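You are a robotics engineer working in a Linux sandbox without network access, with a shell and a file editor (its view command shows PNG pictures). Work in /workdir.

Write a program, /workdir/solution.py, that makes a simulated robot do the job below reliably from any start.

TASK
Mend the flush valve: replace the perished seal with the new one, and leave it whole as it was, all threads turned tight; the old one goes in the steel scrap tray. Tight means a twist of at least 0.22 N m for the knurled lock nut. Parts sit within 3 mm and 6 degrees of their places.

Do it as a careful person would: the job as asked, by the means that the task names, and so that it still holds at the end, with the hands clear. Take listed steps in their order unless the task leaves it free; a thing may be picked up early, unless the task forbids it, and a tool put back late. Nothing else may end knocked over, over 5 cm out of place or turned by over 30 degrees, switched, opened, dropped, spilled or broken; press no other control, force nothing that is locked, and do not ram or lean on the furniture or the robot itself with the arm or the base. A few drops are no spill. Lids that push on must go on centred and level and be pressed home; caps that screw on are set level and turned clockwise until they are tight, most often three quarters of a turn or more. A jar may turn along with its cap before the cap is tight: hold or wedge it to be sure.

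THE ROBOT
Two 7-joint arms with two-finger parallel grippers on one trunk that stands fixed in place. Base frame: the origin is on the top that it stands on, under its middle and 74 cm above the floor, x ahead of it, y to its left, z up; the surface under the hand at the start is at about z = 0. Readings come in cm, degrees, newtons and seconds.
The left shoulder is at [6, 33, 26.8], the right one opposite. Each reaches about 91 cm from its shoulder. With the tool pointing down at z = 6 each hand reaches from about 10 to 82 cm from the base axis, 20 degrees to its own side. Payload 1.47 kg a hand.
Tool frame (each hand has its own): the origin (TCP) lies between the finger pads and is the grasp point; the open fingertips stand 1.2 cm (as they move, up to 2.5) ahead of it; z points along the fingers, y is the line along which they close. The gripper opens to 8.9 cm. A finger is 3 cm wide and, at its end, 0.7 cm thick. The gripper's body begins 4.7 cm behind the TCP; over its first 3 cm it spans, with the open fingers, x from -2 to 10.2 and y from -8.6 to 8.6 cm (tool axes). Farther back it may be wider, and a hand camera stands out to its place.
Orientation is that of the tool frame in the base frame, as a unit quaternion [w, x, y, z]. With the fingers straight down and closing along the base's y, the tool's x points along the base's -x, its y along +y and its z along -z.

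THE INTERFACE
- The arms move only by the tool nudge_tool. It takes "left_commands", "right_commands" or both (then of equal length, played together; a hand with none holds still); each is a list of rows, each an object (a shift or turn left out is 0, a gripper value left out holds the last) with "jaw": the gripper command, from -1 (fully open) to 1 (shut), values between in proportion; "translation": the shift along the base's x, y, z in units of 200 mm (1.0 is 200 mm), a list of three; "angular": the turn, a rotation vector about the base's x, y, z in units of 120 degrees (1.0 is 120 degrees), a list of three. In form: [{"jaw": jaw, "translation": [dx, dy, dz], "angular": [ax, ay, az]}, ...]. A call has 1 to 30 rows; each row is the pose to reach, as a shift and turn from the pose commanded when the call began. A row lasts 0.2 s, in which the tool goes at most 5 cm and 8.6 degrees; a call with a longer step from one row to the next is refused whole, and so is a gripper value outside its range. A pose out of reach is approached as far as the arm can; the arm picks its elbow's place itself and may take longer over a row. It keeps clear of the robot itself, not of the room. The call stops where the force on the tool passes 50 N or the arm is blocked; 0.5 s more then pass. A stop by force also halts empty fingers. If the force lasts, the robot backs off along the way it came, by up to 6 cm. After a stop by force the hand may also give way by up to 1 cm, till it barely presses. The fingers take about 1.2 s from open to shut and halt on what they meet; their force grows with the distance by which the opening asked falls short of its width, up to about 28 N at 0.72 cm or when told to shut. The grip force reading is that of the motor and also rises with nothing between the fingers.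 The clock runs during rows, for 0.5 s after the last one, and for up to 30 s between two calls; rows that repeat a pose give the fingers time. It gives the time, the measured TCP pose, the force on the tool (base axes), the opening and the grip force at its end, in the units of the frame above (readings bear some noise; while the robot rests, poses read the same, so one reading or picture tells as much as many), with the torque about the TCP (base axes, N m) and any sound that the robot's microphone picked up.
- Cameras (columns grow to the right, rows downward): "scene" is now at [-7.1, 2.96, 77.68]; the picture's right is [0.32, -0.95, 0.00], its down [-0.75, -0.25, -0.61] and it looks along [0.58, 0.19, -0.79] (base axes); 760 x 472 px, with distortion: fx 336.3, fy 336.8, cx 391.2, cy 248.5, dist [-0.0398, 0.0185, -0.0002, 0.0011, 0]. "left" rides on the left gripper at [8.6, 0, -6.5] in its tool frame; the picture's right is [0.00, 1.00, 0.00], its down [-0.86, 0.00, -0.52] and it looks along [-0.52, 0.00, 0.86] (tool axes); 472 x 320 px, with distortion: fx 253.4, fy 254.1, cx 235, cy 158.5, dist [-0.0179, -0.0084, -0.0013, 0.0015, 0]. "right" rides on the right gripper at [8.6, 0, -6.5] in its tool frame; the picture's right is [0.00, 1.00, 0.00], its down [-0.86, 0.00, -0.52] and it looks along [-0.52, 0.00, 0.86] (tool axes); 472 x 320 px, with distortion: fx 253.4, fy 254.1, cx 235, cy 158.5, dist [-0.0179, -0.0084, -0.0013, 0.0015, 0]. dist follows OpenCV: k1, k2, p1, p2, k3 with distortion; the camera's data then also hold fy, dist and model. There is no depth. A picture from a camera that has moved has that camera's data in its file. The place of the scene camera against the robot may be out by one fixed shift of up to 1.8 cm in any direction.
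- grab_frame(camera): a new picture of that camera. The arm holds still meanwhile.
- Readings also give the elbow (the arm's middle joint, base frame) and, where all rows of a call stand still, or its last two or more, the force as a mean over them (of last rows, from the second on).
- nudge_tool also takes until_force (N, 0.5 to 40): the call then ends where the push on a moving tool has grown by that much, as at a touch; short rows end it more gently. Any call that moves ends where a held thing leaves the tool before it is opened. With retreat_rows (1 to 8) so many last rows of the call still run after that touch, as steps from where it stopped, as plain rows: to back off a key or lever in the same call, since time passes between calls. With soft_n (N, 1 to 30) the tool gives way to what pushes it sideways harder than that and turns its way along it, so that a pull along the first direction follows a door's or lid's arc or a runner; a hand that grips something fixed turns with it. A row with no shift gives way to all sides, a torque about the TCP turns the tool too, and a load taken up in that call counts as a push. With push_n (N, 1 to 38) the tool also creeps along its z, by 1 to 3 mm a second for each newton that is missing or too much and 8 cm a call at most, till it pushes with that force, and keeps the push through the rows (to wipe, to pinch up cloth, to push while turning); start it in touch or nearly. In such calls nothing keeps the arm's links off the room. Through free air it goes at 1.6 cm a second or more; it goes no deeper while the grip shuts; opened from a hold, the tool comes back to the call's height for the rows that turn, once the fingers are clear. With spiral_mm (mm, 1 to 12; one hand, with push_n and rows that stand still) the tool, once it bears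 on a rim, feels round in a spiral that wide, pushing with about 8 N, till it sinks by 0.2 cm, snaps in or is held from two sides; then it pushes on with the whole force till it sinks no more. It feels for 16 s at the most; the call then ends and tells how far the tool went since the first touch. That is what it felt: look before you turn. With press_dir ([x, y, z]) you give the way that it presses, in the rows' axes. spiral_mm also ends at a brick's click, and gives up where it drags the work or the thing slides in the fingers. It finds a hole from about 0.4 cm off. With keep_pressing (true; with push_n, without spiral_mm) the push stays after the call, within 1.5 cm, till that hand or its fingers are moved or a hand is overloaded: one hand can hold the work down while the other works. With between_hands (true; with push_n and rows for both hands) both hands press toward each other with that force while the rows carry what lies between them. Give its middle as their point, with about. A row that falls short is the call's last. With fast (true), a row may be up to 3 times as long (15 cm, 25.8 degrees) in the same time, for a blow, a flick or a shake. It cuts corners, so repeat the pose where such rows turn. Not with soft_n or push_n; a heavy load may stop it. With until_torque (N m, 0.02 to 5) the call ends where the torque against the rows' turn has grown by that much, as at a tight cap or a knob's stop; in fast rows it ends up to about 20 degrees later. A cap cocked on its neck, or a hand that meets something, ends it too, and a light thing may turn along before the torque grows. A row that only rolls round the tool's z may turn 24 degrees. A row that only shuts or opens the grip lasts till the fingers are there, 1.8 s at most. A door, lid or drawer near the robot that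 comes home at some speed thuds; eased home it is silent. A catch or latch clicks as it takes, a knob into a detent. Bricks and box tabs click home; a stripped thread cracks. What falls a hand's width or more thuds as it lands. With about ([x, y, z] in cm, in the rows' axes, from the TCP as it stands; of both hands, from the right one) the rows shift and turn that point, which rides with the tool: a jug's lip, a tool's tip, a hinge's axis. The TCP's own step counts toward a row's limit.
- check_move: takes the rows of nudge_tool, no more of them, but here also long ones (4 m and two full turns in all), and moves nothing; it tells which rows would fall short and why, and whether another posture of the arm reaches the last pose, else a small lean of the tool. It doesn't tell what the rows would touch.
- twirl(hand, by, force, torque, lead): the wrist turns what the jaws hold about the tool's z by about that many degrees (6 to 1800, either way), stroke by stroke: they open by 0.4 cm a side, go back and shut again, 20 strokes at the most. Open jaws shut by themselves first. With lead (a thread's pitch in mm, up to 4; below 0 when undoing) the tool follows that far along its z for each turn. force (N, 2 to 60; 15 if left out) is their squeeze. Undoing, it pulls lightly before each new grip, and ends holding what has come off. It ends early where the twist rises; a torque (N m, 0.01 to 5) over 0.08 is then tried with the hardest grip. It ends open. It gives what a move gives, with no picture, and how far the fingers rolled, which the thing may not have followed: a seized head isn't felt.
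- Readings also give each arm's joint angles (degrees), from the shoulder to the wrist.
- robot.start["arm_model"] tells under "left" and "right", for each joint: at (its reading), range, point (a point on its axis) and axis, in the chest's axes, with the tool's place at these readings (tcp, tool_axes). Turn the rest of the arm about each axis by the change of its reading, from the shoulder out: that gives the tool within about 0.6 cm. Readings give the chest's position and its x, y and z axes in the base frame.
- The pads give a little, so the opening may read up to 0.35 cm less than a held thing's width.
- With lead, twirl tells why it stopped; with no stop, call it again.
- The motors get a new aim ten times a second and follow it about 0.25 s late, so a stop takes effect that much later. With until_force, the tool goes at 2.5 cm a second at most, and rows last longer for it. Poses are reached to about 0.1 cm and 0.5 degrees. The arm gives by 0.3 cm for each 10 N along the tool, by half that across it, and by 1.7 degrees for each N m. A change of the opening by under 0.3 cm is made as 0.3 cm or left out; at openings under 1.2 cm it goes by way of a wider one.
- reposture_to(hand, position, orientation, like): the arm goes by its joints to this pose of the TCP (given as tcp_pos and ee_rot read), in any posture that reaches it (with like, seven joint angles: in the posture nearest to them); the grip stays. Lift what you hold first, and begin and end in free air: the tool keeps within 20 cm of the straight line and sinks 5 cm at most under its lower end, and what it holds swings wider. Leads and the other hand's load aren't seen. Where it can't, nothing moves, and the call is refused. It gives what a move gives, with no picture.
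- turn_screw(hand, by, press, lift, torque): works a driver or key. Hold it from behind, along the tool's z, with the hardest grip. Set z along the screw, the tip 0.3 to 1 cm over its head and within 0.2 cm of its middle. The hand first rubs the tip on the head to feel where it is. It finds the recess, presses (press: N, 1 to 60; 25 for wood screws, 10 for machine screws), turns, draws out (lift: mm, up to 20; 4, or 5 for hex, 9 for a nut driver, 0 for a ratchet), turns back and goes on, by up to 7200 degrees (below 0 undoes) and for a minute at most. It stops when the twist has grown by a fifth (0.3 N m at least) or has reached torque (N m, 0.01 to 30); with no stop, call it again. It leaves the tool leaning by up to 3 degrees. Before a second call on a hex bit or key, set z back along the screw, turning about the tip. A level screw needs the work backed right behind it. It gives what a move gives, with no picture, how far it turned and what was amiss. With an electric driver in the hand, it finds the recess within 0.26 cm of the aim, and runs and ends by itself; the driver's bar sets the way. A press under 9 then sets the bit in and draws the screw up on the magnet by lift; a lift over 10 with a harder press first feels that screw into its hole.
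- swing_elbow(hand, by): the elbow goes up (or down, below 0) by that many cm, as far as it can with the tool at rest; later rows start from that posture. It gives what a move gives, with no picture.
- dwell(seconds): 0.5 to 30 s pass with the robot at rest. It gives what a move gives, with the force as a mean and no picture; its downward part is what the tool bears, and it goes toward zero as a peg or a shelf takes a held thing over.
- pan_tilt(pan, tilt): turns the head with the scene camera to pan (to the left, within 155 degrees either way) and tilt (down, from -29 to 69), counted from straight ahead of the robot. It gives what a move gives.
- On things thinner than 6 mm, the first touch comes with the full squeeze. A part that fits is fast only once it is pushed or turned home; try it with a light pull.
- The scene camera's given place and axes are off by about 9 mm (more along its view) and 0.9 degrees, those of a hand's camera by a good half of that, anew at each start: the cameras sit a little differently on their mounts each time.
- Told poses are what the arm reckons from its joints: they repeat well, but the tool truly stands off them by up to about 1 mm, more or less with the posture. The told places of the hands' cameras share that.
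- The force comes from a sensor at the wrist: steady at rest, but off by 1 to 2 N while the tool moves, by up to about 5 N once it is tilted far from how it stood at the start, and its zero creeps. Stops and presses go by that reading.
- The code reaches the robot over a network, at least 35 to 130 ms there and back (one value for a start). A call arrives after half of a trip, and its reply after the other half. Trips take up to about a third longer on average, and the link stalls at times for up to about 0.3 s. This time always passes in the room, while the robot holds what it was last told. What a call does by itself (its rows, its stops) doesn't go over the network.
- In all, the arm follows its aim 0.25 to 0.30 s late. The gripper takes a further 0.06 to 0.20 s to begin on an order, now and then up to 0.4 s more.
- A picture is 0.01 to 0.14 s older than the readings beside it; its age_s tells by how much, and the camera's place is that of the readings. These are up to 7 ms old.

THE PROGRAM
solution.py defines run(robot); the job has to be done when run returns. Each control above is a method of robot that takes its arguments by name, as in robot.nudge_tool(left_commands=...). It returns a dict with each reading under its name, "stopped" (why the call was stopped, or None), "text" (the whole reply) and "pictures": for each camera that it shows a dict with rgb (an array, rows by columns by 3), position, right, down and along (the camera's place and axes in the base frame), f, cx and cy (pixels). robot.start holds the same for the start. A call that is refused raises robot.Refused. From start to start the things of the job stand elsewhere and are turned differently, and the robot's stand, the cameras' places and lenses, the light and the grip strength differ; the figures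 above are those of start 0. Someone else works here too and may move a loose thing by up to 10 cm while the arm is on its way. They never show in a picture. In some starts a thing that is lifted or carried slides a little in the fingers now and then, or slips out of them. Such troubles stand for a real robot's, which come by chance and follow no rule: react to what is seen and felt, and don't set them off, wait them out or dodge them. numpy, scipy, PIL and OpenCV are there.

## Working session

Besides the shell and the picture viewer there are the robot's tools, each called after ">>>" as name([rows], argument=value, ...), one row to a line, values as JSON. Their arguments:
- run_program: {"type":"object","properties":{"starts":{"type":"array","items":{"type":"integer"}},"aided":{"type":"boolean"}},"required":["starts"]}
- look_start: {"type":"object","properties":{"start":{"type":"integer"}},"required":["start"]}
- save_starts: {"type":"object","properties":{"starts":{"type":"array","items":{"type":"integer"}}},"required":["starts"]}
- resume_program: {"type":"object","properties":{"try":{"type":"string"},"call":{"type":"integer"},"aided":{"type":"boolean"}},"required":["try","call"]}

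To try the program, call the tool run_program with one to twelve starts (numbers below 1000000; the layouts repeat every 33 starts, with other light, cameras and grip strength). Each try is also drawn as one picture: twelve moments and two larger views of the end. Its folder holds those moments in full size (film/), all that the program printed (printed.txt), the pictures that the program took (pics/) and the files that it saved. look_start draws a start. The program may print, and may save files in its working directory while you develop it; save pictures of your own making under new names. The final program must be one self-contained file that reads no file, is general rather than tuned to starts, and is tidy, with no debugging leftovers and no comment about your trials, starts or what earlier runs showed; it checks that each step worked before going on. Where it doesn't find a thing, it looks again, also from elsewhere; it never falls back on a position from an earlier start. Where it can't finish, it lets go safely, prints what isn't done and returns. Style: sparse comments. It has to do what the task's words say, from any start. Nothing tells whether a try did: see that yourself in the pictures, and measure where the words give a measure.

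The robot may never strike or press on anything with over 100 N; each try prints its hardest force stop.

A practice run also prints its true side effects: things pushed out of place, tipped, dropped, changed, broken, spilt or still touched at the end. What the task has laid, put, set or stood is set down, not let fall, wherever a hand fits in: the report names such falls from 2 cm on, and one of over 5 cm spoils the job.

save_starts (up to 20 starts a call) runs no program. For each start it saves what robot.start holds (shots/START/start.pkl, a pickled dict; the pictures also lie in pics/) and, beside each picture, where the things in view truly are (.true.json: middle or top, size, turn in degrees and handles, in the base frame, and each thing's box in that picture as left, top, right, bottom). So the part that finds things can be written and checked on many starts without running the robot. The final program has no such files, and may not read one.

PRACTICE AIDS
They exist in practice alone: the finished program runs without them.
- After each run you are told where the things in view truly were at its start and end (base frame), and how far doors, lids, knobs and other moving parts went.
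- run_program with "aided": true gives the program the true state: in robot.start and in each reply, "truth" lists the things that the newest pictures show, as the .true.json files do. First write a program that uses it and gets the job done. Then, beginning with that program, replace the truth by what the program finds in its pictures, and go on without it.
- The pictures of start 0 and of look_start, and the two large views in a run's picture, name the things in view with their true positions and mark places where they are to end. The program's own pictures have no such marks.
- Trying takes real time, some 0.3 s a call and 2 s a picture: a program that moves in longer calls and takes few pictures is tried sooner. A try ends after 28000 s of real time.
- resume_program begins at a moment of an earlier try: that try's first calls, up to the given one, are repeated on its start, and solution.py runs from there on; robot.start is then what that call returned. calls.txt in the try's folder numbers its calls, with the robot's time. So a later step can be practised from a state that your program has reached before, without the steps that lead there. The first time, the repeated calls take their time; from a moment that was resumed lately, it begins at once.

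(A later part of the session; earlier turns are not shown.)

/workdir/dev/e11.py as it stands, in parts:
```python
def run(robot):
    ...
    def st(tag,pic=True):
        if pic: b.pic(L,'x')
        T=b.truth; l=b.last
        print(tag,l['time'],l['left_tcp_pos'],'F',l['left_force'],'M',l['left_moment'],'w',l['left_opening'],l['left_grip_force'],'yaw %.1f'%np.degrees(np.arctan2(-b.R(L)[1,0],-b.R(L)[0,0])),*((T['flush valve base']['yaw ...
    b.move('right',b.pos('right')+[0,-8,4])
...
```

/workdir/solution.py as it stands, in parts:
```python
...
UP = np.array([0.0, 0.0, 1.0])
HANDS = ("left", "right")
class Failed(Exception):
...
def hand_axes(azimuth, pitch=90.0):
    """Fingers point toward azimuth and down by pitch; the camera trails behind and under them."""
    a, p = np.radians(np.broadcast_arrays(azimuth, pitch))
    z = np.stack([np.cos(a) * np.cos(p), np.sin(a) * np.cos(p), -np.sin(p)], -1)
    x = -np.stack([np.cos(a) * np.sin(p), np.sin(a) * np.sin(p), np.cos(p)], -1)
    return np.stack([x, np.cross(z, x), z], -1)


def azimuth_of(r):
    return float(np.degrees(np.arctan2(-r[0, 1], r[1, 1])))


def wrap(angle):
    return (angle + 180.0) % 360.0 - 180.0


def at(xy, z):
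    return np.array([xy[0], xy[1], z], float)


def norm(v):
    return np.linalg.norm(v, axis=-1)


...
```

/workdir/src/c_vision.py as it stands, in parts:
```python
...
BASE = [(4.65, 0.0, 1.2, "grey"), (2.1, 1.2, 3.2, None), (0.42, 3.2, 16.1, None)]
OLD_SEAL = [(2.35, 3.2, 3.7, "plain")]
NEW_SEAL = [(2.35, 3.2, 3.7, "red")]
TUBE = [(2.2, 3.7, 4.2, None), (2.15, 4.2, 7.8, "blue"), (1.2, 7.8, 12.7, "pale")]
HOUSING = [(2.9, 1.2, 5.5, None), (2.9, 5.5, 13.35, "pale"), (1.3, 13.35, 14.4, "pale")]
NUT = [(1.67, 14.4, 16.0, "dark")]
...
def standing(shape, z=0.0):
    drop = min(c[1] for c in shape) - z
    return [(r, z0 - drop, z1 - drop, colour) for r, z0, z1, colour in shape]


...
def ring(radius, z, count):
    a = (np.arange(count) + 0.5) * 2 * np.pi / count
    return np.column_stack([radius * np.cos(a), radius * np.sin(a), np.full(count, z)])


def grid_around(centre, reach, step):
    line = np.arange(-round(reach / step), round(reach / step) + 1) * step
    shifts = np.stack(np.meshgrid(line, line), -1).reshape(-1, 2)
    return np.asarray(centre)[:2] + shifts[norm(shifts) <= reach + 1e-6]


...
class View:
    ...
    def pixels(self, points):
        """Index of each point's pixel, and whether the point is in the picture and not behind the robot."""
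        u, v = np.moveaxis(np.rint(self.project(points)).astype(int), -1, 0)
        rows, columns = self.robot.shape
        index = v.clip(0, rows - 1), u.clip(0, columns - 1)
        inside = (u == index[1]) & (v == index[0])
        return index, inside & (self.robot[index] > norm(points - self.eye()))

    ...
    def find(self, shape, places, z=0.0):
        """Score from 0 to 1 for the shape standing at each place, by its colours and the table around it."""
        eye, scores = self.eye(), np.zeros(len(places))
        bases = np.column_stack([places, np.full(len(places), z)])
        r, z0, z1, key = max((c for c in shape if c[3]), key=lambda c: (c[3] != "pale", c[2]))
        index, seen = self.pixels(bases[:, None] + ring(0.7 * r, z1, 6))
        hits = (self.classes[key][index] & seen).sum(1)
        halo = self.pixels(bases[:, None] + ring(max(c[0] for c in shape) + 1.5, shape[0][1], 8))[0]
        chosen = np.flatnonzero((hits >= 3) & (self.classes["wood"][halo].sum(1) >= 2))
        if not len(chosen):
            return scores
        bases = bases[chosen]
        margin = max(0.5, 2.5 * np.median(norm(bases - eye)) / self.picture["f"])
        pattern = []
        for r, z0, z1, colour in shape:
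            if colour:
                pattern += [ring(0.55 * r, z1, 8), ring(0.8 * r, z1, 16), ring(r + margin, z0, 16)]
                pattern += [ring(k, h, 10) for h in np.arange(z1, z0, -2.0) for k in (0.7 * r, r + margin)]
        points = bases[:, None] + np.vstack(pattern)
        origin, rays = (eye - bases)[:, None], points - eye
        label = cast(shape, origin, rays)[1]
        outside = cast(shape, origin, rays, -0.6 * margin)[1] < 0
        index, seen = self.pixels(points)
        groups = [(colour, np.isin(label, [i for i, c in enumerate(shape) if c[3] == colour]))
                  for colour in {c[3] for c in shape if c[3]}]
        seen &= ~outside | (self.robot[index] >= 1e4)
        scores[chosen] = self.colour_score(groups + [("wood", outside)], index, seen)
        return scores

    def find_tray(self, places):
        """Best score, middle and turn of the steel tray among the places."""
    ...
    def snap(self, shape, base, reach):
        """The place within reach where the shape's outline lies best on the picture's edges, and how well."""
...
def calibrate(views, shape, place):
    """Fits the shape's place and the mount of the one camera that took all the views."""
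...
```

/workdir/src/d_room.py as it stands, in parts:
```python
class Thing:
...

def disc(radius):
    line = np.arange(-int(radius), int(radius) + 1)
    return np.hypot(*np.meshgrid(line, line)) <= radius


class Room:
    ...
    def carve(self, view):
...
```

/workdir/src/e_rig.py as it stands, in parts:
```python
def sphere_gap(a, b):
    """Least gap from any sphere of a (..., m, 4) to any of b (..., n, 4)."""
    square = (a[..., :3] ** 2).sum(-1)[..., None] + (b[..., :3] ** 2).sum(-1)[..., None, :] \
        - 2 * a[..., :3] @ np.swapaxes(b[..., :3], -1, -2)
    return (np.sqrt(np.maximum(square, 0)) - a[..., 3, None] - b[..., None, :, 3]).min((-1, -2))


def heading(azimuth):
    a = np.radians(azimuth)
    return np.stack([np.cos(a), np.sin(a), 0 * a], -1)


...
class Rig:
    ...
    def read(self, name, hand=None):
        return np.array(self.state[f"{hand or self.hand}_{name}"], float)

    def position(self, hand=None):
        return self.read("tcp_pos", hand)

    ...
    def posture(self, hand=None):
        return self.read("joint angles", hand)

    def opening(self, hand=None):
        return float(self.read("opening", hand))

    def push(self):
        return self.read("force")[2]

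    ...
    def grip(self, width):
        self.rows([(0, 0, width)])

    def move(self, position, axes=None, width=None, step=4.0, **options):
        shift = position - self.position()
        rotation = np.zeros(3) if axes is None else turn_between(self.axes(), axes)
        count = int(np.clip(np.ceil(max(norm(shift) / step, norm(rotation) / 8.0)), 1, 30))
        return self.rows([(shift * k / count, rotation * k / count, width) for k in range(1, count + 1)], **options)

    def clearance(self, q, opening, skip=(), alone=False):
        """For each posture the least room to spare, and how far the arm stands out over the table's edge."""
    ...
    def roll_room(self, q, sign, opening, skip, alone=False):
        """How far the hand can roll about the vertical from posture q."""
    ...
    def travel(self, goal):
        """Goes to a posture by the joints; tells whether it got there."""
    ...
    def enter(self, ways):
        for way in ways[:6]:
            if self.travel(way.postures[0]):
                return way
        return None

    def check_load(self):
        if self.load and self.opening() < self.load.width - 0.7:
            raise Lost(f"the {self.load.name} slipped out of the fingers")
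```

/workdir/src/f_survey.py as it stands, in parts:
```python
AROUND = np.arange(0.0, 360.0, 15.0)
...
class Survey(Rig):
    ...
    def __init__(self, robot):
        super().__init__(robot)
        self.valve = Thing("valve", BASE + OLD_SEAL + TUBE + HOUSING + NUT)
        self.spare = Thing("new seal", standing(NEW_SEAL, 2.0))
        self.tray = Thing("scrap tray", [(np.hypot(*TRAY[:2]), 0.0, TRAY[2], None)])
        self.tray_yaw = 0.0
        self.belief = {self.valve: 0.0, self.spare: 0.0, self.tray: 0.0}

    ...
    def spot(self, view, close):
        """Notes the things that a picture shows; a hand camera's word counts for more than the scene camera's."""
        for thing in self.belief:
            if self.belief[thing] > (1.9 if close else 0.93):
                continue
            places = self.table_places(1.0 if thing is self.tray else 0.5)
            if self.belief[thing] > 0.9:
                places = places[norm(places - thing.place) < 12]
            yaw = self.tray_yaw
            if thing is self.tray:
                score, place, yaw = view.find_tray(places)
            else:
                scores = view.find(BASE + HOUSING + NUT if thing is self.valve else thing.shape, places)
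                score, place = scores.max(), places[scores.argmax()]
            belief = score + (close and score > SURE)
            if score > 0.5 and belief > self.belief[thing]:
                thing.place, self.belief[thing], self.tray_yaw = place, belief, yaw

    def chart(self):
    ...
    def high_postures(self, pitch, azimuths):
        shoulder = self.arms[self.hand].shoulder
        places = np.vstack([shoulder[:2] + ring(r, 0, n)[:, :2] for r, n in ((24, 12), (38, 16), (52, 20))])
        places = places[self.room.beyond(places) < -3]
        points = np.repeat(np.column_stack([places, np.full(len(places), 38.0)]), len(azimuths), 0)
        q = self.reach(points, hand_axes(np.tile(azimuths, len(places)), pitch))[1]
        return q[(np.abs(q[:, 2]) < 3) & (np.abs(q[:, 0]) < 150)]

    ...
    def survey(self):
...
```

```bash
cd /workdir; python3 - <<'E'
s=open('src/d_room.py').read()
s=s.replace('''def disc(radius):''','''class Part(Thing):
    """A piece of the valve. It is gripped with the TCP hold above its underside and behind short of its axis."""

    def __init__(self, name, seated, width, hold, behind=0.0, pitch=90.0):
        super().__init__(name, standing(seated))
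        self.seated, self.seat = seated, min(c[1] for c in seated)
        self.width, self.hold, self.behind, self.pitch = width, hold, behind, pitch
        self.spread = width + (1.3 if behind else 2.0)
        self.azimuth = None

    def in_tool(self, points):
        return (points - [-self.behind, 0, self.hold]) @ hand_axes(0.0, self.pitch)

    def spheres(self):
        rows = [(z, r) for r, z0, z1, _ in standing(self.seated) for z in np.arange(min(z0 + r / 2, z1), z1 + 0.01, 2.5)]
        heights, radii = np.array(rows).T
        return np.column_stack([self.in_tool(heights[:, None] * UP), radii + 0.2])

    def hulls(self):
        return [self.in_tool(np.vstack([ring(r + 0.25, z0 - 0.2, 12), ring(r + 0.25, z1 + 0.2, 12)]))
                for r, z0, z1, _ in standing(self.seated)]


def disc(radius):''')
open('src/d_room.py','w').write(s)
s=open('src/f_survey.py').read()
s=s.replace('''        self.valve = Thing("valve", BASE + OLD_SEAL + TUBE + HOUSING + NUT)
        self.spare = Thing("new seal", standing(NEW_SEAL, 2.0))
''','''        self.valve = Thing("valve", BASE + HOUSING + NUT)
        self.spare = Part("new seal", NEW_SEAL, 4.68, 1.67, 0.8, 50.0)
        self.spare.shape = standing(NEW_SEAL, 2.0)
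''').replace("view.find(BASE + HOUSING + NUT if thing is self.valve else thing.shape, places)","view.find(thing.shape, places)")
open('src/f_survey.py','w').write(s)
s=open('src/c_vision.py').read()
s=s.replace('''max((c for c in shape if c[3]), key=lambda c: (c[3] != "pale", c[2]))
        index, seen = self.pixels(bases[:, None] + ring(0.7 * r, z1, 6))''','''max((c for c in shape if c[3] and c[0] > 1.5), key=lambda c: c[2])
        index, seen = self.pixels(bases[:, None] + ring(0.75 * r, z1, 8))''')
open('src/c_vision.py','w').write(s)
E
cat > src/g_job.py <<'E'


ROD_TOP = 16.1
LEAD = 0.15 / 360
STIFFNESS = 19.0
TIGHT, TWIST_AIM = 0.22, 0.34
PROBES = np.array([(0, 0), (1, 0), (-1, 0), (0, 1), (0, -1), (2, 0), (-2, 0), (1.3, 1.3), (-1.3, 1.3), (-1.3, -1.3),
                   (1.3, -1.3), (3, 0), (-3, 0)]) * 0.12


class Job(Survey):
    def __init__(self, robot):
        super().__init__(robot)
        self.nut = Part("lock nut", NUT, 3.3, 2.7)
        self.housing = Part("housing", HOUSING, 5.77, 12.4)
        self.tube = Part("overflow tube", TUBE, 2.39, 9.5)
        self.old = Part("perished seal", OLD_SEAL, 4.68, 1.67, 0.8, 50.0)
        self.board = Thing("seal board", [(7.8, 0.0, 0.9, None), (2.0, 0.9, 2.8, None)])
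        self.stack = [self.old, self.tube, self.housing, self.nut]
        self.reserved = None
        self.turns_off = 0.0

    def restack(self):
        shown = self.stack[self.stack.index(self.housing):] if self.housing in self.stack else self.stack
        self.valve.shape = BASE + [c for part in shown for c in part.seated]

    def access(self, part, thing, bottom):
        """Keys for looking down at a thing, tilting the hand, going down to the part and lifting it clear."""
        carry = ROD_TOP + 1.8 + part.hold
        look = max(thing.top + 5.5, carry if self.load else 0)
        return [(at(thing.place, look), 0.0, 90.0)] + \
            [(at(thing.place, z), part.behind, part.pitch) for z in (look, bottom + part.hold, carry)]

    def tray_access(self):
        place, hold = self.tray.place, self.old.hold
        return [(at(place, 17.0), 7.0, 60.0), (at(place, 9.0), 0.8, 50.0), (at(place, 1.4 + hold), 0.8, 50.0)]

    def tray_ways(self, alone=False):
        ways = self.ways(self.tray_access(), AROUND, self.old.spread, [self.tray], alone)
        for way in ways:
            way.cost += 5 * abs(np.cos(np.radians(way.azimuth - self.tray_yaw)))
        return sorted(ways, key=lambda way: way.cost)

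    def rolling_ways(self, alone=False):
        """Ways down to the nut within the widest range that the hand can roll through there, middle first."""
        keys = self.access(self.nut, self.valve, self.nut.seat)
        ways = self.ways(keys, AROUND, 4.4, [self.valve], alone)
        ways = [w for w in ways if abs(w.postures[0, 2]) < 3] or ways
        ways.sort(key=lambda way: way.postures[0, 6])
        breaks = [i for i in range(1, len(ways)) if ways[i].postures[0, 6] - ways[i - 1].postures[0, 6] > 22]
        run = max((ways[a:b] for a, b in zip([0] + breaks, breaks + [len(ways)])), key=len)
        return [run[i] for i in np.argsort(np.abs(np.arange(len(run)) - len(run) / 2 + 0.4))]

    def choose_arm(self):
        self.board.place = self.spare.place
        self.things = [self.valve, self.spare, self.board, self.tray]
        plans = []
        for self.hand in HANDS:
            rolling = self.rolling_ways(True)
            ways = [self.ways(self.access(self.old, self.valve, self.old.seat), AROUND, 6.0, [self.valve], True),
                    self.ways(self.access(self.spare, self.spare, 2.0), AROUND, 6.0, [self.spare, self.board], True),
                    self.tray_ways(True),
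                    self.ways(self.access(self.housing, self.valve, 1.2), AROUND, 7.8, [self.valve], True)]
            if all(ways) and len(rolling) >= 5:
                best = [w[0] for w in ways]
                plans.append((sum(w.cost for w in best) + 400 / len(rolling), self.hand, best + rolling))
        if not plans:
            raise Failed("neither arm has a clear way to the valve, the new seal and the tray")
        _, worker, ways = min(plans, key=lambda plan: plan[0])
        arm = self.arms[worker]
        self.reserved = arm.spheres(np.vstack([way.postures for way in ways[:3]]), 6.0).reshape(-1, 4)
        between = [np.linspace(ways[0].postures[0], way.postures[0], 6) for way in ways[1:3]]
        swept = arm.spheres(np.vstack([way.postures[::3] for way in ways] + between), 6.0)[:, 5:].reshape(-1, 4)
        self.hand = HANDS[1 - HANDS.index(worker)]
        self.park(swept)
        self.hand = worker

    def park(self, swept):
        postures = np.vstack([self.posture(), self.high_postures(90.0, AROUND[::4])])
        gap, overhang = self.clearance(postures, self.opening())
        spheres = self.arms[self.hand].spheres(postures, self.opening())[:, 9:]
        distance = np.array([sphere_gap(s, swept) for s in spheres])
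        cost = np.abs(postures - postures[0]).max(1) / 40 - np.minimum(distance, 30) + 0.3 * np.maximum(overhang, 0)
        for i in np.argsort(cost):
            if i == 0 or (gap[i] > 2 and overhang[i] <= max(overhang[0], 12) and self.travel(postures[i])):
                return

    def locate(self, thing, view=None):
        """Looks for the thing around its last known place and measures where it stands."""
        view = view or self.look()
        places = grid_around(thing.place, 13, 0.4)
        for other in self.things:
            if other is not thing and other is not self.board and other is not self.tray:
                places = places[norm(places - other.place) > other.radius]
        scores = view.find(thing.shape, places)
        if scores.max() < 0.7:
            return False
        thing.place = view.snap(thing.shape, at(places[scores.argmax()], 0), 0.8)[0][:2]
        return True

    def search(self, thing):
        """Looks for a thing from higher up and from several sides."""
        height = max(self.position()[2], 32.0)
        for first in (0, 120, 240):
            if self.enter(self.ways([(at(thing.place, height), 0.0, 90.0)], first + AROUND[:6], self.opening())):
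                if self.locate(thing):
                    return
        raise Failed(f"the {thing.name} can't be found")

    def stand_over(self, thing, plan):
        """Takes the first pose of a planned way and follows the thing till it is seen under the hand."""
        for attempt in range(6):
            aim, way = thing.place, self.enter(plan())
            if way is None:
                raise Failed(f"no clear way to the {thing.name}")
            if not self.locate(thing):
                self.search(thing)
            elif norm(thing.place - aim) < 1.5:
                return way.azimuth
        raise Failed(f"the {thing.name} doesn't stay in one place")

    def stand_over_part(self, part, thing, bottom):
        def plan():
            first = part.azimuth or 0.0
            skip = [thing, self.board] if thing is self.spare else [thing]
            ways = self.ways(self.access(part, thing, bottom), first + AROUND, part.spread, skip)
            keep_turn = part.azimuth is not None and part in (self.housing, self.tube)
            return sorted(ways, key=lambda way: way.cost + 40 * (keep_turn and way.azimuth != first))

        return self.stand_over(thing, plan)

    def lower(self, z, step=1.0):
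        """Goes down to height z; tells whether it met something on the way."""
        rest, goal = self.read("force"), at(self.position(), z)
        for attempt in range(4):
            stopped = self.move(goal, step=step, until_force=3.0)
            self.check_load()
            if not stopped:
                return False
            if norm(self.read("force") - rest) > 1.5:
                break
        return True

    def roll(self, angle, rate=24.0, before=(), after=(), start=0.0, shift=0.0, **options):
        count = max(1, int(np.ceil(abs(angle) / rate)))
        rows = [(start + shift * k / count, angle * k / count * UP, None) for k in range(1, count + 1)]
        after = [(start + shift + more, angle * UP, None) for more in after]
        return self.rows(list(before) + rows + after, **options)

    def free_roll(self, sign):
        return self.roll_room(self.posture(), sign, 4.4, [self.valve])

    def measure_valve(self):
        """Views from all round the valve show how the hand's camera sits, and then where the valve stands."""
        mount = self.mounts[self.hand]
        for attempt in range(3):
            mount[:] = 0
            high = [(at(self.valve.place, 29.0), 0.0, 90.0)]
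            if not self.enter(self.ways(high, [way.azimuth for way in self.rolling_ways()[:4]], self.opening())):
                raise Failed("no clear way to the valve")
            if not self.locate(self.valve):
                self.search(self.valve)
            self.stand_over(self.valve, self.rolling_ways)
            views, places = [], []
            for leg in range(3):
                self.roll(self.free_roll(1) if leg == 0 else -self.free_roll(-1) / (3 - leg))
                views.append(self.look())
                self.room.carve(views[-1])
                if self.locate(self.valve, views[-1]):
                    places.append(self.valve.place)
            if len(places) == 3 and np.ptp(places, axis=0).max() < 3.0:
                self.valve.place, misfit = calibrate(views, self.valve.shape, np.mean(places, 0))
                if misfit < 0.6 and np.abs(mount).max() < 2.0:
                    return self.chart()
        raise Failed("the valve can't be measured")

    def wind_back(self, sign, z):
        """Opens, rolls back as far as there is room, and shuts on the nut again."""
        shift = at(self.valve.place, z) - self.position()
        self.roll(-sign * self.free_roll(-sign), before=[(0, 0, 4.4)], shift=shift)
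        self.grip(0)
        return abs(self.opening() - self.nut.width) < 0.3

    def on_thread(self, rest):
        """Pulls the nut a little: while it is on the thread, the valve's weight hangs on it."""
        for pulled in (0.15, 0.3, 0.45):
            self.rows([(0.15 * UP, 0, None)])
            if self.push() - rest < -1.4:
                self.rows([(-pulled * UP, 0, None)])
                return True
        return False

    def reach_nut(self, z):
        for attempt in range(4):
            if attempt or norm(self.position()[:2] - self.valve.place) > 1.5:
                self.stand_over(self.valve, self.rolling_ways)
            self.move(at(self.valve.place, ROD_TOP + 3.5), width=self.nut.spread)
            if not self.lower(z):
                self.grip(0)
                if abs(self.opening() - self.nut.width) < 0.3:
                    return
            self.grip(self.nut.spread + 1)
            self.move(at(self.position(), ROD_TOP + 5.5))
        raise Failed("the lock nut can't be gripped")

    def unscrew(self):
        seated = self.nut.seat + self.nut.hold
        self.reach_nut(seated)
        while self.turns_off < 360 * 14:
            rest, azimuth, angle = self.push(), azimuth_of(self.axes()), self.free_roll(1)
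            if self.turns_off < 40:
                first = min(angle, 48.0)
                self.roll(first, 6.0, [(-0.5 * UP, 0, None), (-0.95 * UP, 0, None)], [0.95 * UP], -0.95 * UP)
                self.turns_off, azimuth, angle = self.turns_off + first, azimuth + first, angle - first
            self.roll(angle, 24.0, [(-0.5 * UP, 0, None)], [0.5 * UP], -0.5 * UP, LEAD * angle * UP)
            self.turns_off += angle + wrap(azimuth_of(self.axes()) - azimuth - angle)
            if self.turns_off > 360 * 4 and not self.on_thread(rest):
                return self.lift(self.nut)
            z = seated + min(LEAD * self.turns_off, 0.95)
            if not self.wind_back(1, z):
                self.grip(self.nut.spread)
                self.move(at(self.position(), ROD_TOP + 5.5))
                self.stand_over(self.valve, self.rolling_ways)
                self.reach_nut(z)
        raise Failed("the lock nut doesn't come off")

    def lift(self, part):
        if part in self.stack:
            self.stack.remove(part)
            self.restack()
        else:
            self.things.remove(part)
        self.load = part
        self.move(at(self.position(), ROD_TOP + 1.8 + part.hold), step=2.5)
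        self.check_load()

    def take(self, part):
        for attempt in range(4):
            thing, bottom = (self.valve, part.seat) if part in self.stack else (part, part.bottom)
            part.azimuth = azimuth = self.stand_over_part(part, thing, bottom)
            look = self.position()[2]
            place = thing.place - part.behind * heading(azimuth)[:2]
            self.move(at(place, look - 1.5), hand_axes(azimuth, part.pitch), part.spread)
            if abs(self.opening() - part.spread) > 0.4:
                self.grip(part.spread)
            self.move(at(place, look - 2.0))
            if not self.lower(bottom + part.hold):
                self.grip(0)
                if abs(self.opening() - part.width) < 0.3:
                    return self.lift(part)
                self.grip(part.spread)
            self.move(at(self.position(), look))
        raise Failed(f"the {part.name} can't be gripped")

    def let_go(self, rest, height):
        """Eases the push off, opens and rises to the height."""
        part, self.load = self.load, None
        ease = np.clip((self.push() - rest - 0.5) / STIFFNESS, 0, 0.6) * UP
        self.rows([(ease, 0, None), (ease, 0, part.width + 1.3)] + [(ease, 0, None)] * 3)
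        if self.opening() < part.width + 0.6:
            self.grip(part.width + 1.6)
        self.move(at(self.position(), height))

    def free_spots(self, part):
        room = self.room
        good = room.bare > part.radius + 3.0
        places, cost = room.cells[good], 1.5 * np.maximum(10 - room.bare[good], 0)
        cost += np.maximum(norm(places - self.valve.place), 17)
        for thing in self.things:
            spare = norm(places - thing.place) - thing.radius - part.radius
            cost += np.where(spare < 4.5, 1e3, 2 * np.maximum(9 - spare, 0))
        tried = []
        for place in places[np.argsort(cost)][:(cost < 1e3).sum()]:
            spot = Thing("free spot", standing(part.seated), place)
            if all(norm(place - p) > 4 for p in tried) and spot.gap(self.reserved).min() > 3.5:
                tried.append(place)
                yield spot

    def set_aside(self, part):
        options = []
        for count, spot in zip(range(60), self.free_spots(part)):
            ways = self.ways(self.access(part, spot, 0.0)[1:3], AROUND[::2], part.spread)
            options += [(way.cost + 0.4 * count, way, spot) for way in ways[:1]]
            if len(options) >= 8:
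                break
        for _, way, spot in sorted(options, key=lambda option: option[0]):
            if not self.travel(way.postures[0]):
                continue
            carry, rest = self.position(), self.push()
            self.move(at(carry, part.hold + 2.5))
            self.check_load()
            self.lower(part.hold - 0.5, 0.4)
            if self.position()[2] < part.hold + 1.5:
                part.place, part.shape = self.position()[:2], standing(part.seated)
                part.turn_at_valve, part.azimuth = part.azimuth, way.azimuth
                self.things.append(part)
                return self.let_go(rest, part.top + 5.5)
            self.move(carry)
        raise Failed(f"no free spot for the {part.name}")

    def discard(self, part):
        for attempt in range(5):
            aim, way = self.tray.place, self.enter(self.tray_ways())
            if way is None:
                raise Failed("no clear way to the scrap tray")
            score, place, yaw = self.look().find_tray(grid_around(aim, 13, 0.6))
            if score < 0.75:
                raise Failed("the scrap tray can't be found")
            self.tray.place, self.tray_yaw = place, yaw
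            if norm(place - aim) > 2.5:
                continue
            above = at(place, 7.0) - part.behind * heading(way.azimuth)
            self.move(above, hand_axes(way.azimuth, part.pitch))
            self.check_load()
            rest = self.push()
            self.lower(part.hold + 1.2, 0.5)
            if self.position()[2] < part.hold + 2.1:
                return self.let_go(rest, 14.0)
            self.move(at(above, 12.0))
        raise Failed("the perished seal can't be laid in the tray")

    def thread_on(self, part, azimuth, bottom, slack):
        """Lowers the held part over the rod till it rests; where it catches, it feels round for the way in."""
        axes, forward = hand_axes(azimuth, part.pitch), heading(azimuth)
        centre = at(self.valve.place, 0) - part.behind * forward
        height, goal = ROD_TOP + 0.8 + part.hold, bottom + part.hold
        self.move(at(centre, height + 0.5), axes)
        rest = self.push()
        for along, across in PROBES:
            self.move(at(centre + along * forward + across * np.cross(UP, forward), height), axes)
            if not self.lower(max(height - 1.6, goal - 0.5), 0.3) and height - 1.6 > goal - 0.5:
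                if height - 1.6 <= goal + 3.6 or not self.lower(goal + 3.6):
                    self.lower(goal - 0.5, 0.35)
            if self.position()[2] < goal + slack:
                return rest
            height = self.position()[2] + 0.4
        self.move(at(self.position(), ROD_TOP + 1.8 + part.hold))
        return None

    def refit(self, part):
        part.azimuth = getattr(part, "turn_at_valve", None)
        for attempt in range(3):
            known = self.valve.place
            azimuth = self.stand_over_part(part, self.valve, part.seat)
            if attempt == 0 and norm(self.valve.place - known) < 0.3:
                self.valve.place = known
            rest = self.thread_on(part, azimuth, part.seat, 1.2)
            if rest is not None:
                self.let_go(rest, ROD_TOP + 5.5)
                self.stack.append(part)
                self.restack()
                self.move(at(self.valve.place, ROD_TOP + 5.5), hand_axes(azimuth))
                if not self.locate(self.valve):
                    raise Failed(f"the {part.name} isn't seen in its place")
                return
        raise Failed(f"the {part.name} doesn't go over the rod")

    def tighten(self):
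        """Twists in small steps under a firm push, which keeps the loose valve from turning; gives the best twist."""
        rest, zero, best = self.push(), self.read("moment")[2], 0.0
        pushed = 1.05
        self.rows([(-0.5 * UP, 0, None), (-pushed * UP, 0, None)])
        for step in range(int(min(self.free_roll(-1), 56) / 4)):
            more = np.clip((19 - self.push() + rest) / STIFFNESS, 0, 0.15) * (pushed < 1.5)
            pushed += more
            self.roll(-4.0, 2.0, start=-more * UP)
            best = max(best, self.read("moment")[2] - zero)
            if best >= TWIST_AIM or (step > 4 and best < 0.08):
                break
        self.rows([(max(self.push() - rest, 0) / STIFFNESS * UP, 0, None)])
        return best

    def screw_on(self, part):
        known = self.valve.place
        azimuth = self.stand_over(self.valve, self.rolling_ways)
        if norm(self.valve.place - known) < 0.3:
            self.valve.place = known
        if self.thread_on(part, azimuth, part.seat + 0.9, 0.45) is None:
            raise Failed("the lock nut doesn't go onto the rod")
        self.rows([(0.15 * UP, 0, None)])
        self.load = None
        self.stack.append(part)
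        self.restack()
        seated, turned, best = part.seat + part.hold, 0.0, 0.0
        for stroke in range(60):
            rest, azimuth, angle = self.push(), azimuth_of(self.axes()), self.free_roll(-1)
            rate = 24.0 if turned + angle < 360 * 5 else 12.0
            angle = min(angle, 27 * rate)
            stopped = self.roll(-angle, rate, [(-0.55 * UP, 0, None)], [0.55 * UP], -0.55 * UP, -LEAD * angle * UP,
                                until_torque=0.16)
            turned += (azimuth - azimuth_of(self.axes()) + 5) % 360 - 5
            if not self.wind_back(-1, seated + max(0.93 - LEAD * turned, 0)):
                raise Failed("the lock nut was lost")
            if stopped:
                best = max(best, self.tighten())
                if best >= TWIST_AIM:
                    break
                self.wind_back(-1, seated + max(0.93 - LEAD * turned, 0))
            if turned > 360 * 10:
                break
        self.grip(part.spread)
        self.move(at(self.position(), ROD_TOP + 5.5))
        if best < TIGHT:
            raise Failed("the lock nut isn't tight")
        self.locate(self.valve)

    def shift(self, part, put):
        if self.load is not part:
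            self.take(part)
        put(part)

    def mend(self):
        self.survey()
        self.choose_arm()
        self.measure_valve()
        self.unscrew()
        for part in (self.nut, self.housing, self.tube):
            self.shift(part, self.set_aside)
        self.shift(self.old, self.discard)
        for part in (self.spare, self.tube, self.housing):
            self.shift(part, self.refit)
        self.shift(self.nut, self.screw_on)
        self.move(at(self.position(), 30.0))


def run(robot):
    job = Job(robot)
    try:
        job.mend()
        print("The seal is replaced and the lock nut is tight.")
    except Failed as problem:
        print("Not finished:", problem)
E
cat > dev/build.sh <<'E'
#!/bin/bash
cd /workdir; cat src/[a-z]_*.py "$@" > solution.py; python3 -m py_compile solution.py && wc -l solution.py
E
chmod +x dev/build.sh; dev/build.sh
```

```text
1340 solution.py
```

```bash
cd /workdir; ls; wc -l src/*.py; cat dev/build.sh; cat src/a_geom.py src/b_arm.py
```

```text
__pycache__
dev
pics
runs
shots
solution.py
src
start0
   58 src/a_geom.py
  100 src/b_arm.py
  273 src/c_vision.py
  117 src/d_room.py
  226 src/e_rig.py
  134 src/f_survey.py
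  432 src/g_job.py
 1340 total
#!/bin/bash
cd /workdir; cat src/[a-z]_*.py "$@" > solution.py; python3 -m py_compile solution.py && wc -l solution.py
"""Replaces the seal of a flush valve: strips the valve, swaps the seal, rebuilds it and tightens the nut."""
import cv2
import numpy as np
from scipy import ndimage, optimize
from scipy.spatial.transform import Rotation

# Lengths are in cm, angles in degrees, forces in N.
UP = np.array([0.0, 0.0, 1.0])
HANDS = ("left", "right")


class Failed(Exception):
    pass


class Lost(Failed):
    pass


def turn(vector):
    return Rotation.from_rotvec(vector, degrees=True).as_matrix()


def turn_between(r0, r1):
    return Rotation.from_matrix(r1 @ np.swapaxes(r0, -1, -2)).as_rotvec(degrees=True)


def from_quat(q):
    return Rotation.from_quat([q[1], q[2], q[3], q[0]]).as_matrix()


def to_quat(r):
    x, y, z, w = Rotation.from_matrix(r).as_quat()
    return [float(w), float(x), float(y), float(z)]


def hand_axes(azimuth, pitch=90.0):
    """Fingers point toward azimuth and down by pitch; the camera trails behind and under them."""
    a, p = np.radians(np.broadcast_arrays(azimuth, pitch))
    z = np.stack([np.cos(a) * np.cos(p), np.sin(a) * np.cos(p), -np.sin(p)], -1)
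    x = -np.stack([np.cos(a) * np.sin(p), np.sin(a) * np.sin(p), np.cos(p)], -1)
    return np.stack([x, np.cross(z, x), z], -1)


def azimuth_of(r):
    return float(np.degrees(np.arctan2(-r[0, 1], r[1, 1])))


def wrap(angle):
    return (angle + 180.0) % 360.0 - 180.0


def at(xy, z):
    return np.array([xy[0], xy[1], z], float)


def norm(v):
    return np.linalg.norm(v, axis=-1)


# Link number, then x, y, z from the shoulder with the right arm straight up, then radius.
LINKS = np.array([
    (0, 0, 0, -26, 6.5), (0, -8, 0, -24, 2.5), (0, 0, 0, -18, 5), (1, 0, 0, -9, 5), (1, 0, -1, 0, 5.8),
    (2, 0, 8, 0, 5.5), (2, 0, 8, 7, 5), (2, 0, 4, 12, 5), (2, 0, 0, 16, 5), (3, 0, 0, 22, 5), (3, 5.2, 1, 29.3, 5.5),
    (4, 5.2, -8, 29.3, 5.5), (4, -2.5, -8, 32, 5), (4, -2.5, -2, 36, 5), (4, -2.5, 0, 42, 4.6), (5, -2.5, 0, 48, 4.6),
    (5, -2.5, -4, 55, 4.6), (5, -2.5, -6, 63.5, 4.6), (6, -2.5, 0, 63.5, 4.6), (6, -10.1, 0, 62, 4.8),
    (6, -10.1, 0, 69, 4.6)], float)
MAST = np.array([(0, 0, 2, 5.5), (4.5, 0, 9, 3.2), (-1, 0, 9, 3.6), (-8, 0, 9, 4)]
                + [(1.8 - 0.245 * z, 0, z, 2.2) for z in range(13, 72, 3)], float)


def tip_ahead(opening):
    return np.sqrt(5.5 ** 2 - (opening / 2 - 0.9) ** 2) - 3.0


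def hand_spheres(opening):
    """The hand in its tool frame; the last four spheres are the fingers."""
    half, tip = opening / 2, tip_ahead(opening)
    body = [(0, 0, -13, 4.3), (8.9, 0, -7.8, 2.0), (5.5, 0, -10.5, 1.5), (-4.2, 0, -9.6, 2.4), (0, 0, -6.5, 2.2)]
    sides = [(2.5, -8.5, 3.2), (3.2 + 0.55 * half, -4.5, 2.2), (half + 1.8, tip - 4.2, 1.7), (half + 0.4, tip - 1.4, 1.6)]
    return np.array(body + [(0, s * y, z, r) for y, z, r in sides for s in (-1, 1)], float)


def finger_hulls(opening):
    half, tip = opening / 2 - 0.15, tip_ahead(opening) + 0.2
    profile = [(half, tip), (half + 1.4, tip), (half, -3.5), (half + 3.0, tip - 3.2), (half + 6.5, -3.5)]
    return [np.array([(x, side * y, z) for y, z in profile for x in (-1.7, 1.7)]) for side in (-1, 1)]


class Kinematics:
    """One arm as a chain of turns about the axes of its straight-up posture."""

    def __init__(self, start, hand):
        model = start["arm_model"][hand]
        chest, origin = np.array(start["chest axes"]).T, np.array(start["chest position"])
        points = np.array(model["point"]) @ chest.T + origin
        axes = np.array(model["axis"]) @ chest.T
        axes /= norm(axes)[:, None]
        tcp, tool = chest @ model["tcp"] + origin, chest @ np.array(model["tool_axes"]).T
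        for i in range(6, -1, -1):
            r = turn(-model["at"][i] * axes[i])
            points[i + 1:] = (points[i + 1:] - points[i]) @ r.T + points[i]
            axes[i + 1:] = axes[i + 1:] @ r.T
            tcp, tool = r @ (tcp - points[i]) + points[i], r @ tool
        self.points, self.axes, self.tcp = points, axes, tcp
        self.tool = Rotation.from_matrix(tool).as_matrix()
        self.low, self.high = np.array(model["range"]).T
        self.shoulder, self.side = points[0], float(np.sign(axes[0, 2]))
        self.cross = np.array([np.cross(np.eye(3), a) for a in axes])

    def frames(self, q):
        angle = np.radians(q)[..., None, None]
        steps = np.eye(3) + np.sin(angle) * self.cross + (1 - np.cos(angle)) * (self.cross @ self.cross)
        shifts = self.points - (steps @ self.points[:, :, None])[..., 0]
        rs = np.empty(q.shape[:-1] + (8, 3, 3))
        ts = np.zeros(q.shape[:-1] + (8, 3))
        rs[..., 0, :, :] = np.eye(3)
        for i in range(7):
            r = rs[..., i, :, :]
            rs[..., i + 1, :, :] = r @ steps[..., i, :, :]
            ts[..., i + 1, :] = ts[..., i, :] + (r @ shifts[..., i, :, None])[..., 0]
        return rs, ts

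    def pose(self, q):
        rs, ts = self.frames(np.asarray(q, float))
        return rs[..., 7, :, :] @ self.tcp + ts[..., 7, :], rs[..., 7, :, :] @ self.tool

    def solve(self, q, p, r, rounds=25, swivel=None):
        """Damped least squares from postures q to poses (p, r); swivel is the third joint's wanted angle."""
        q = np.array(q, float)
        for k in range(rounds + 1):
            rs, ts = self.frames(q)
            tcp = rs[:, 7] @ self.tcp + ts[:, 7]
            error = np.hstack([(p - tcp) / 30, np.radians(turn_between(rs[:, 7] @ self.tool, r))])
            if k == rounds or (swivel is None and np.abs(error).max() < 1e-3):
                return q, norm(error) < 5e-3
            axes = (rs[:, :7] @ self.axes[:, :, None])[..., 0]
            points = (rs[:, :7] @ self.points[:, :, None])[..., 0] + ts[:, :7]
            jac = np.concatenate([np.cross(axes, tcp[:, None] - points) / 30, axes], -1).transpose(0, 2, 1)
            if swivel is not None:
                jac = np.concatenate([jac, np.broadcast_to(np.eye(7)[2], (len(q), 1, 7))], 1)
                error = np.hstack([error, np.radians(swivel - q[:, 2])[:, None]])
            gram = jac @ jac.transpose(0, 2, 1) + 1e-3 * np.eye(jac.shape[1])
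            step = (jac.transpose(0, 2, 1) @ np.linalg.solve(gram, error[..., None]))[..., 0]
            step *= np.minimum(1, 0.5 / (np.abs(step).max(1, keepdims=True) + 1e-9))
            q += np.degrees(step)
            q[:, :6] = np.clip(q[:, :6], self.low[:6], self.high[:6])

    def spheres(self, q, opening):
        """Spheres (x, y, z, radius) that cover the arm's links and then the hand."""
        rs, ts = self.frames(np.asarray(q, float))
        link = LINKS[:, 0].astype(int)
        local = np.vstack([self.shoulder + LINKS[:, 1:4] * [1, self.side, 1],
                           self.tcp + hand_spheres(opening)[:, :3] @ self.tool.T])
        link = np.concatenate([link, np.full(len(local) - len(link), 7)])
        centres = (rs[..., link, :, :] @ local[:, :, None])[..., 0] + ts[..., link, :]
        radii = np.concatenate([LINKS[:, 4], hand_spheres(opening)[:, 3]])
        return np.concatenate([centres, np.broadcast_to(radii[:, None], centres.shape[:-1] + (1,))], -1)
```

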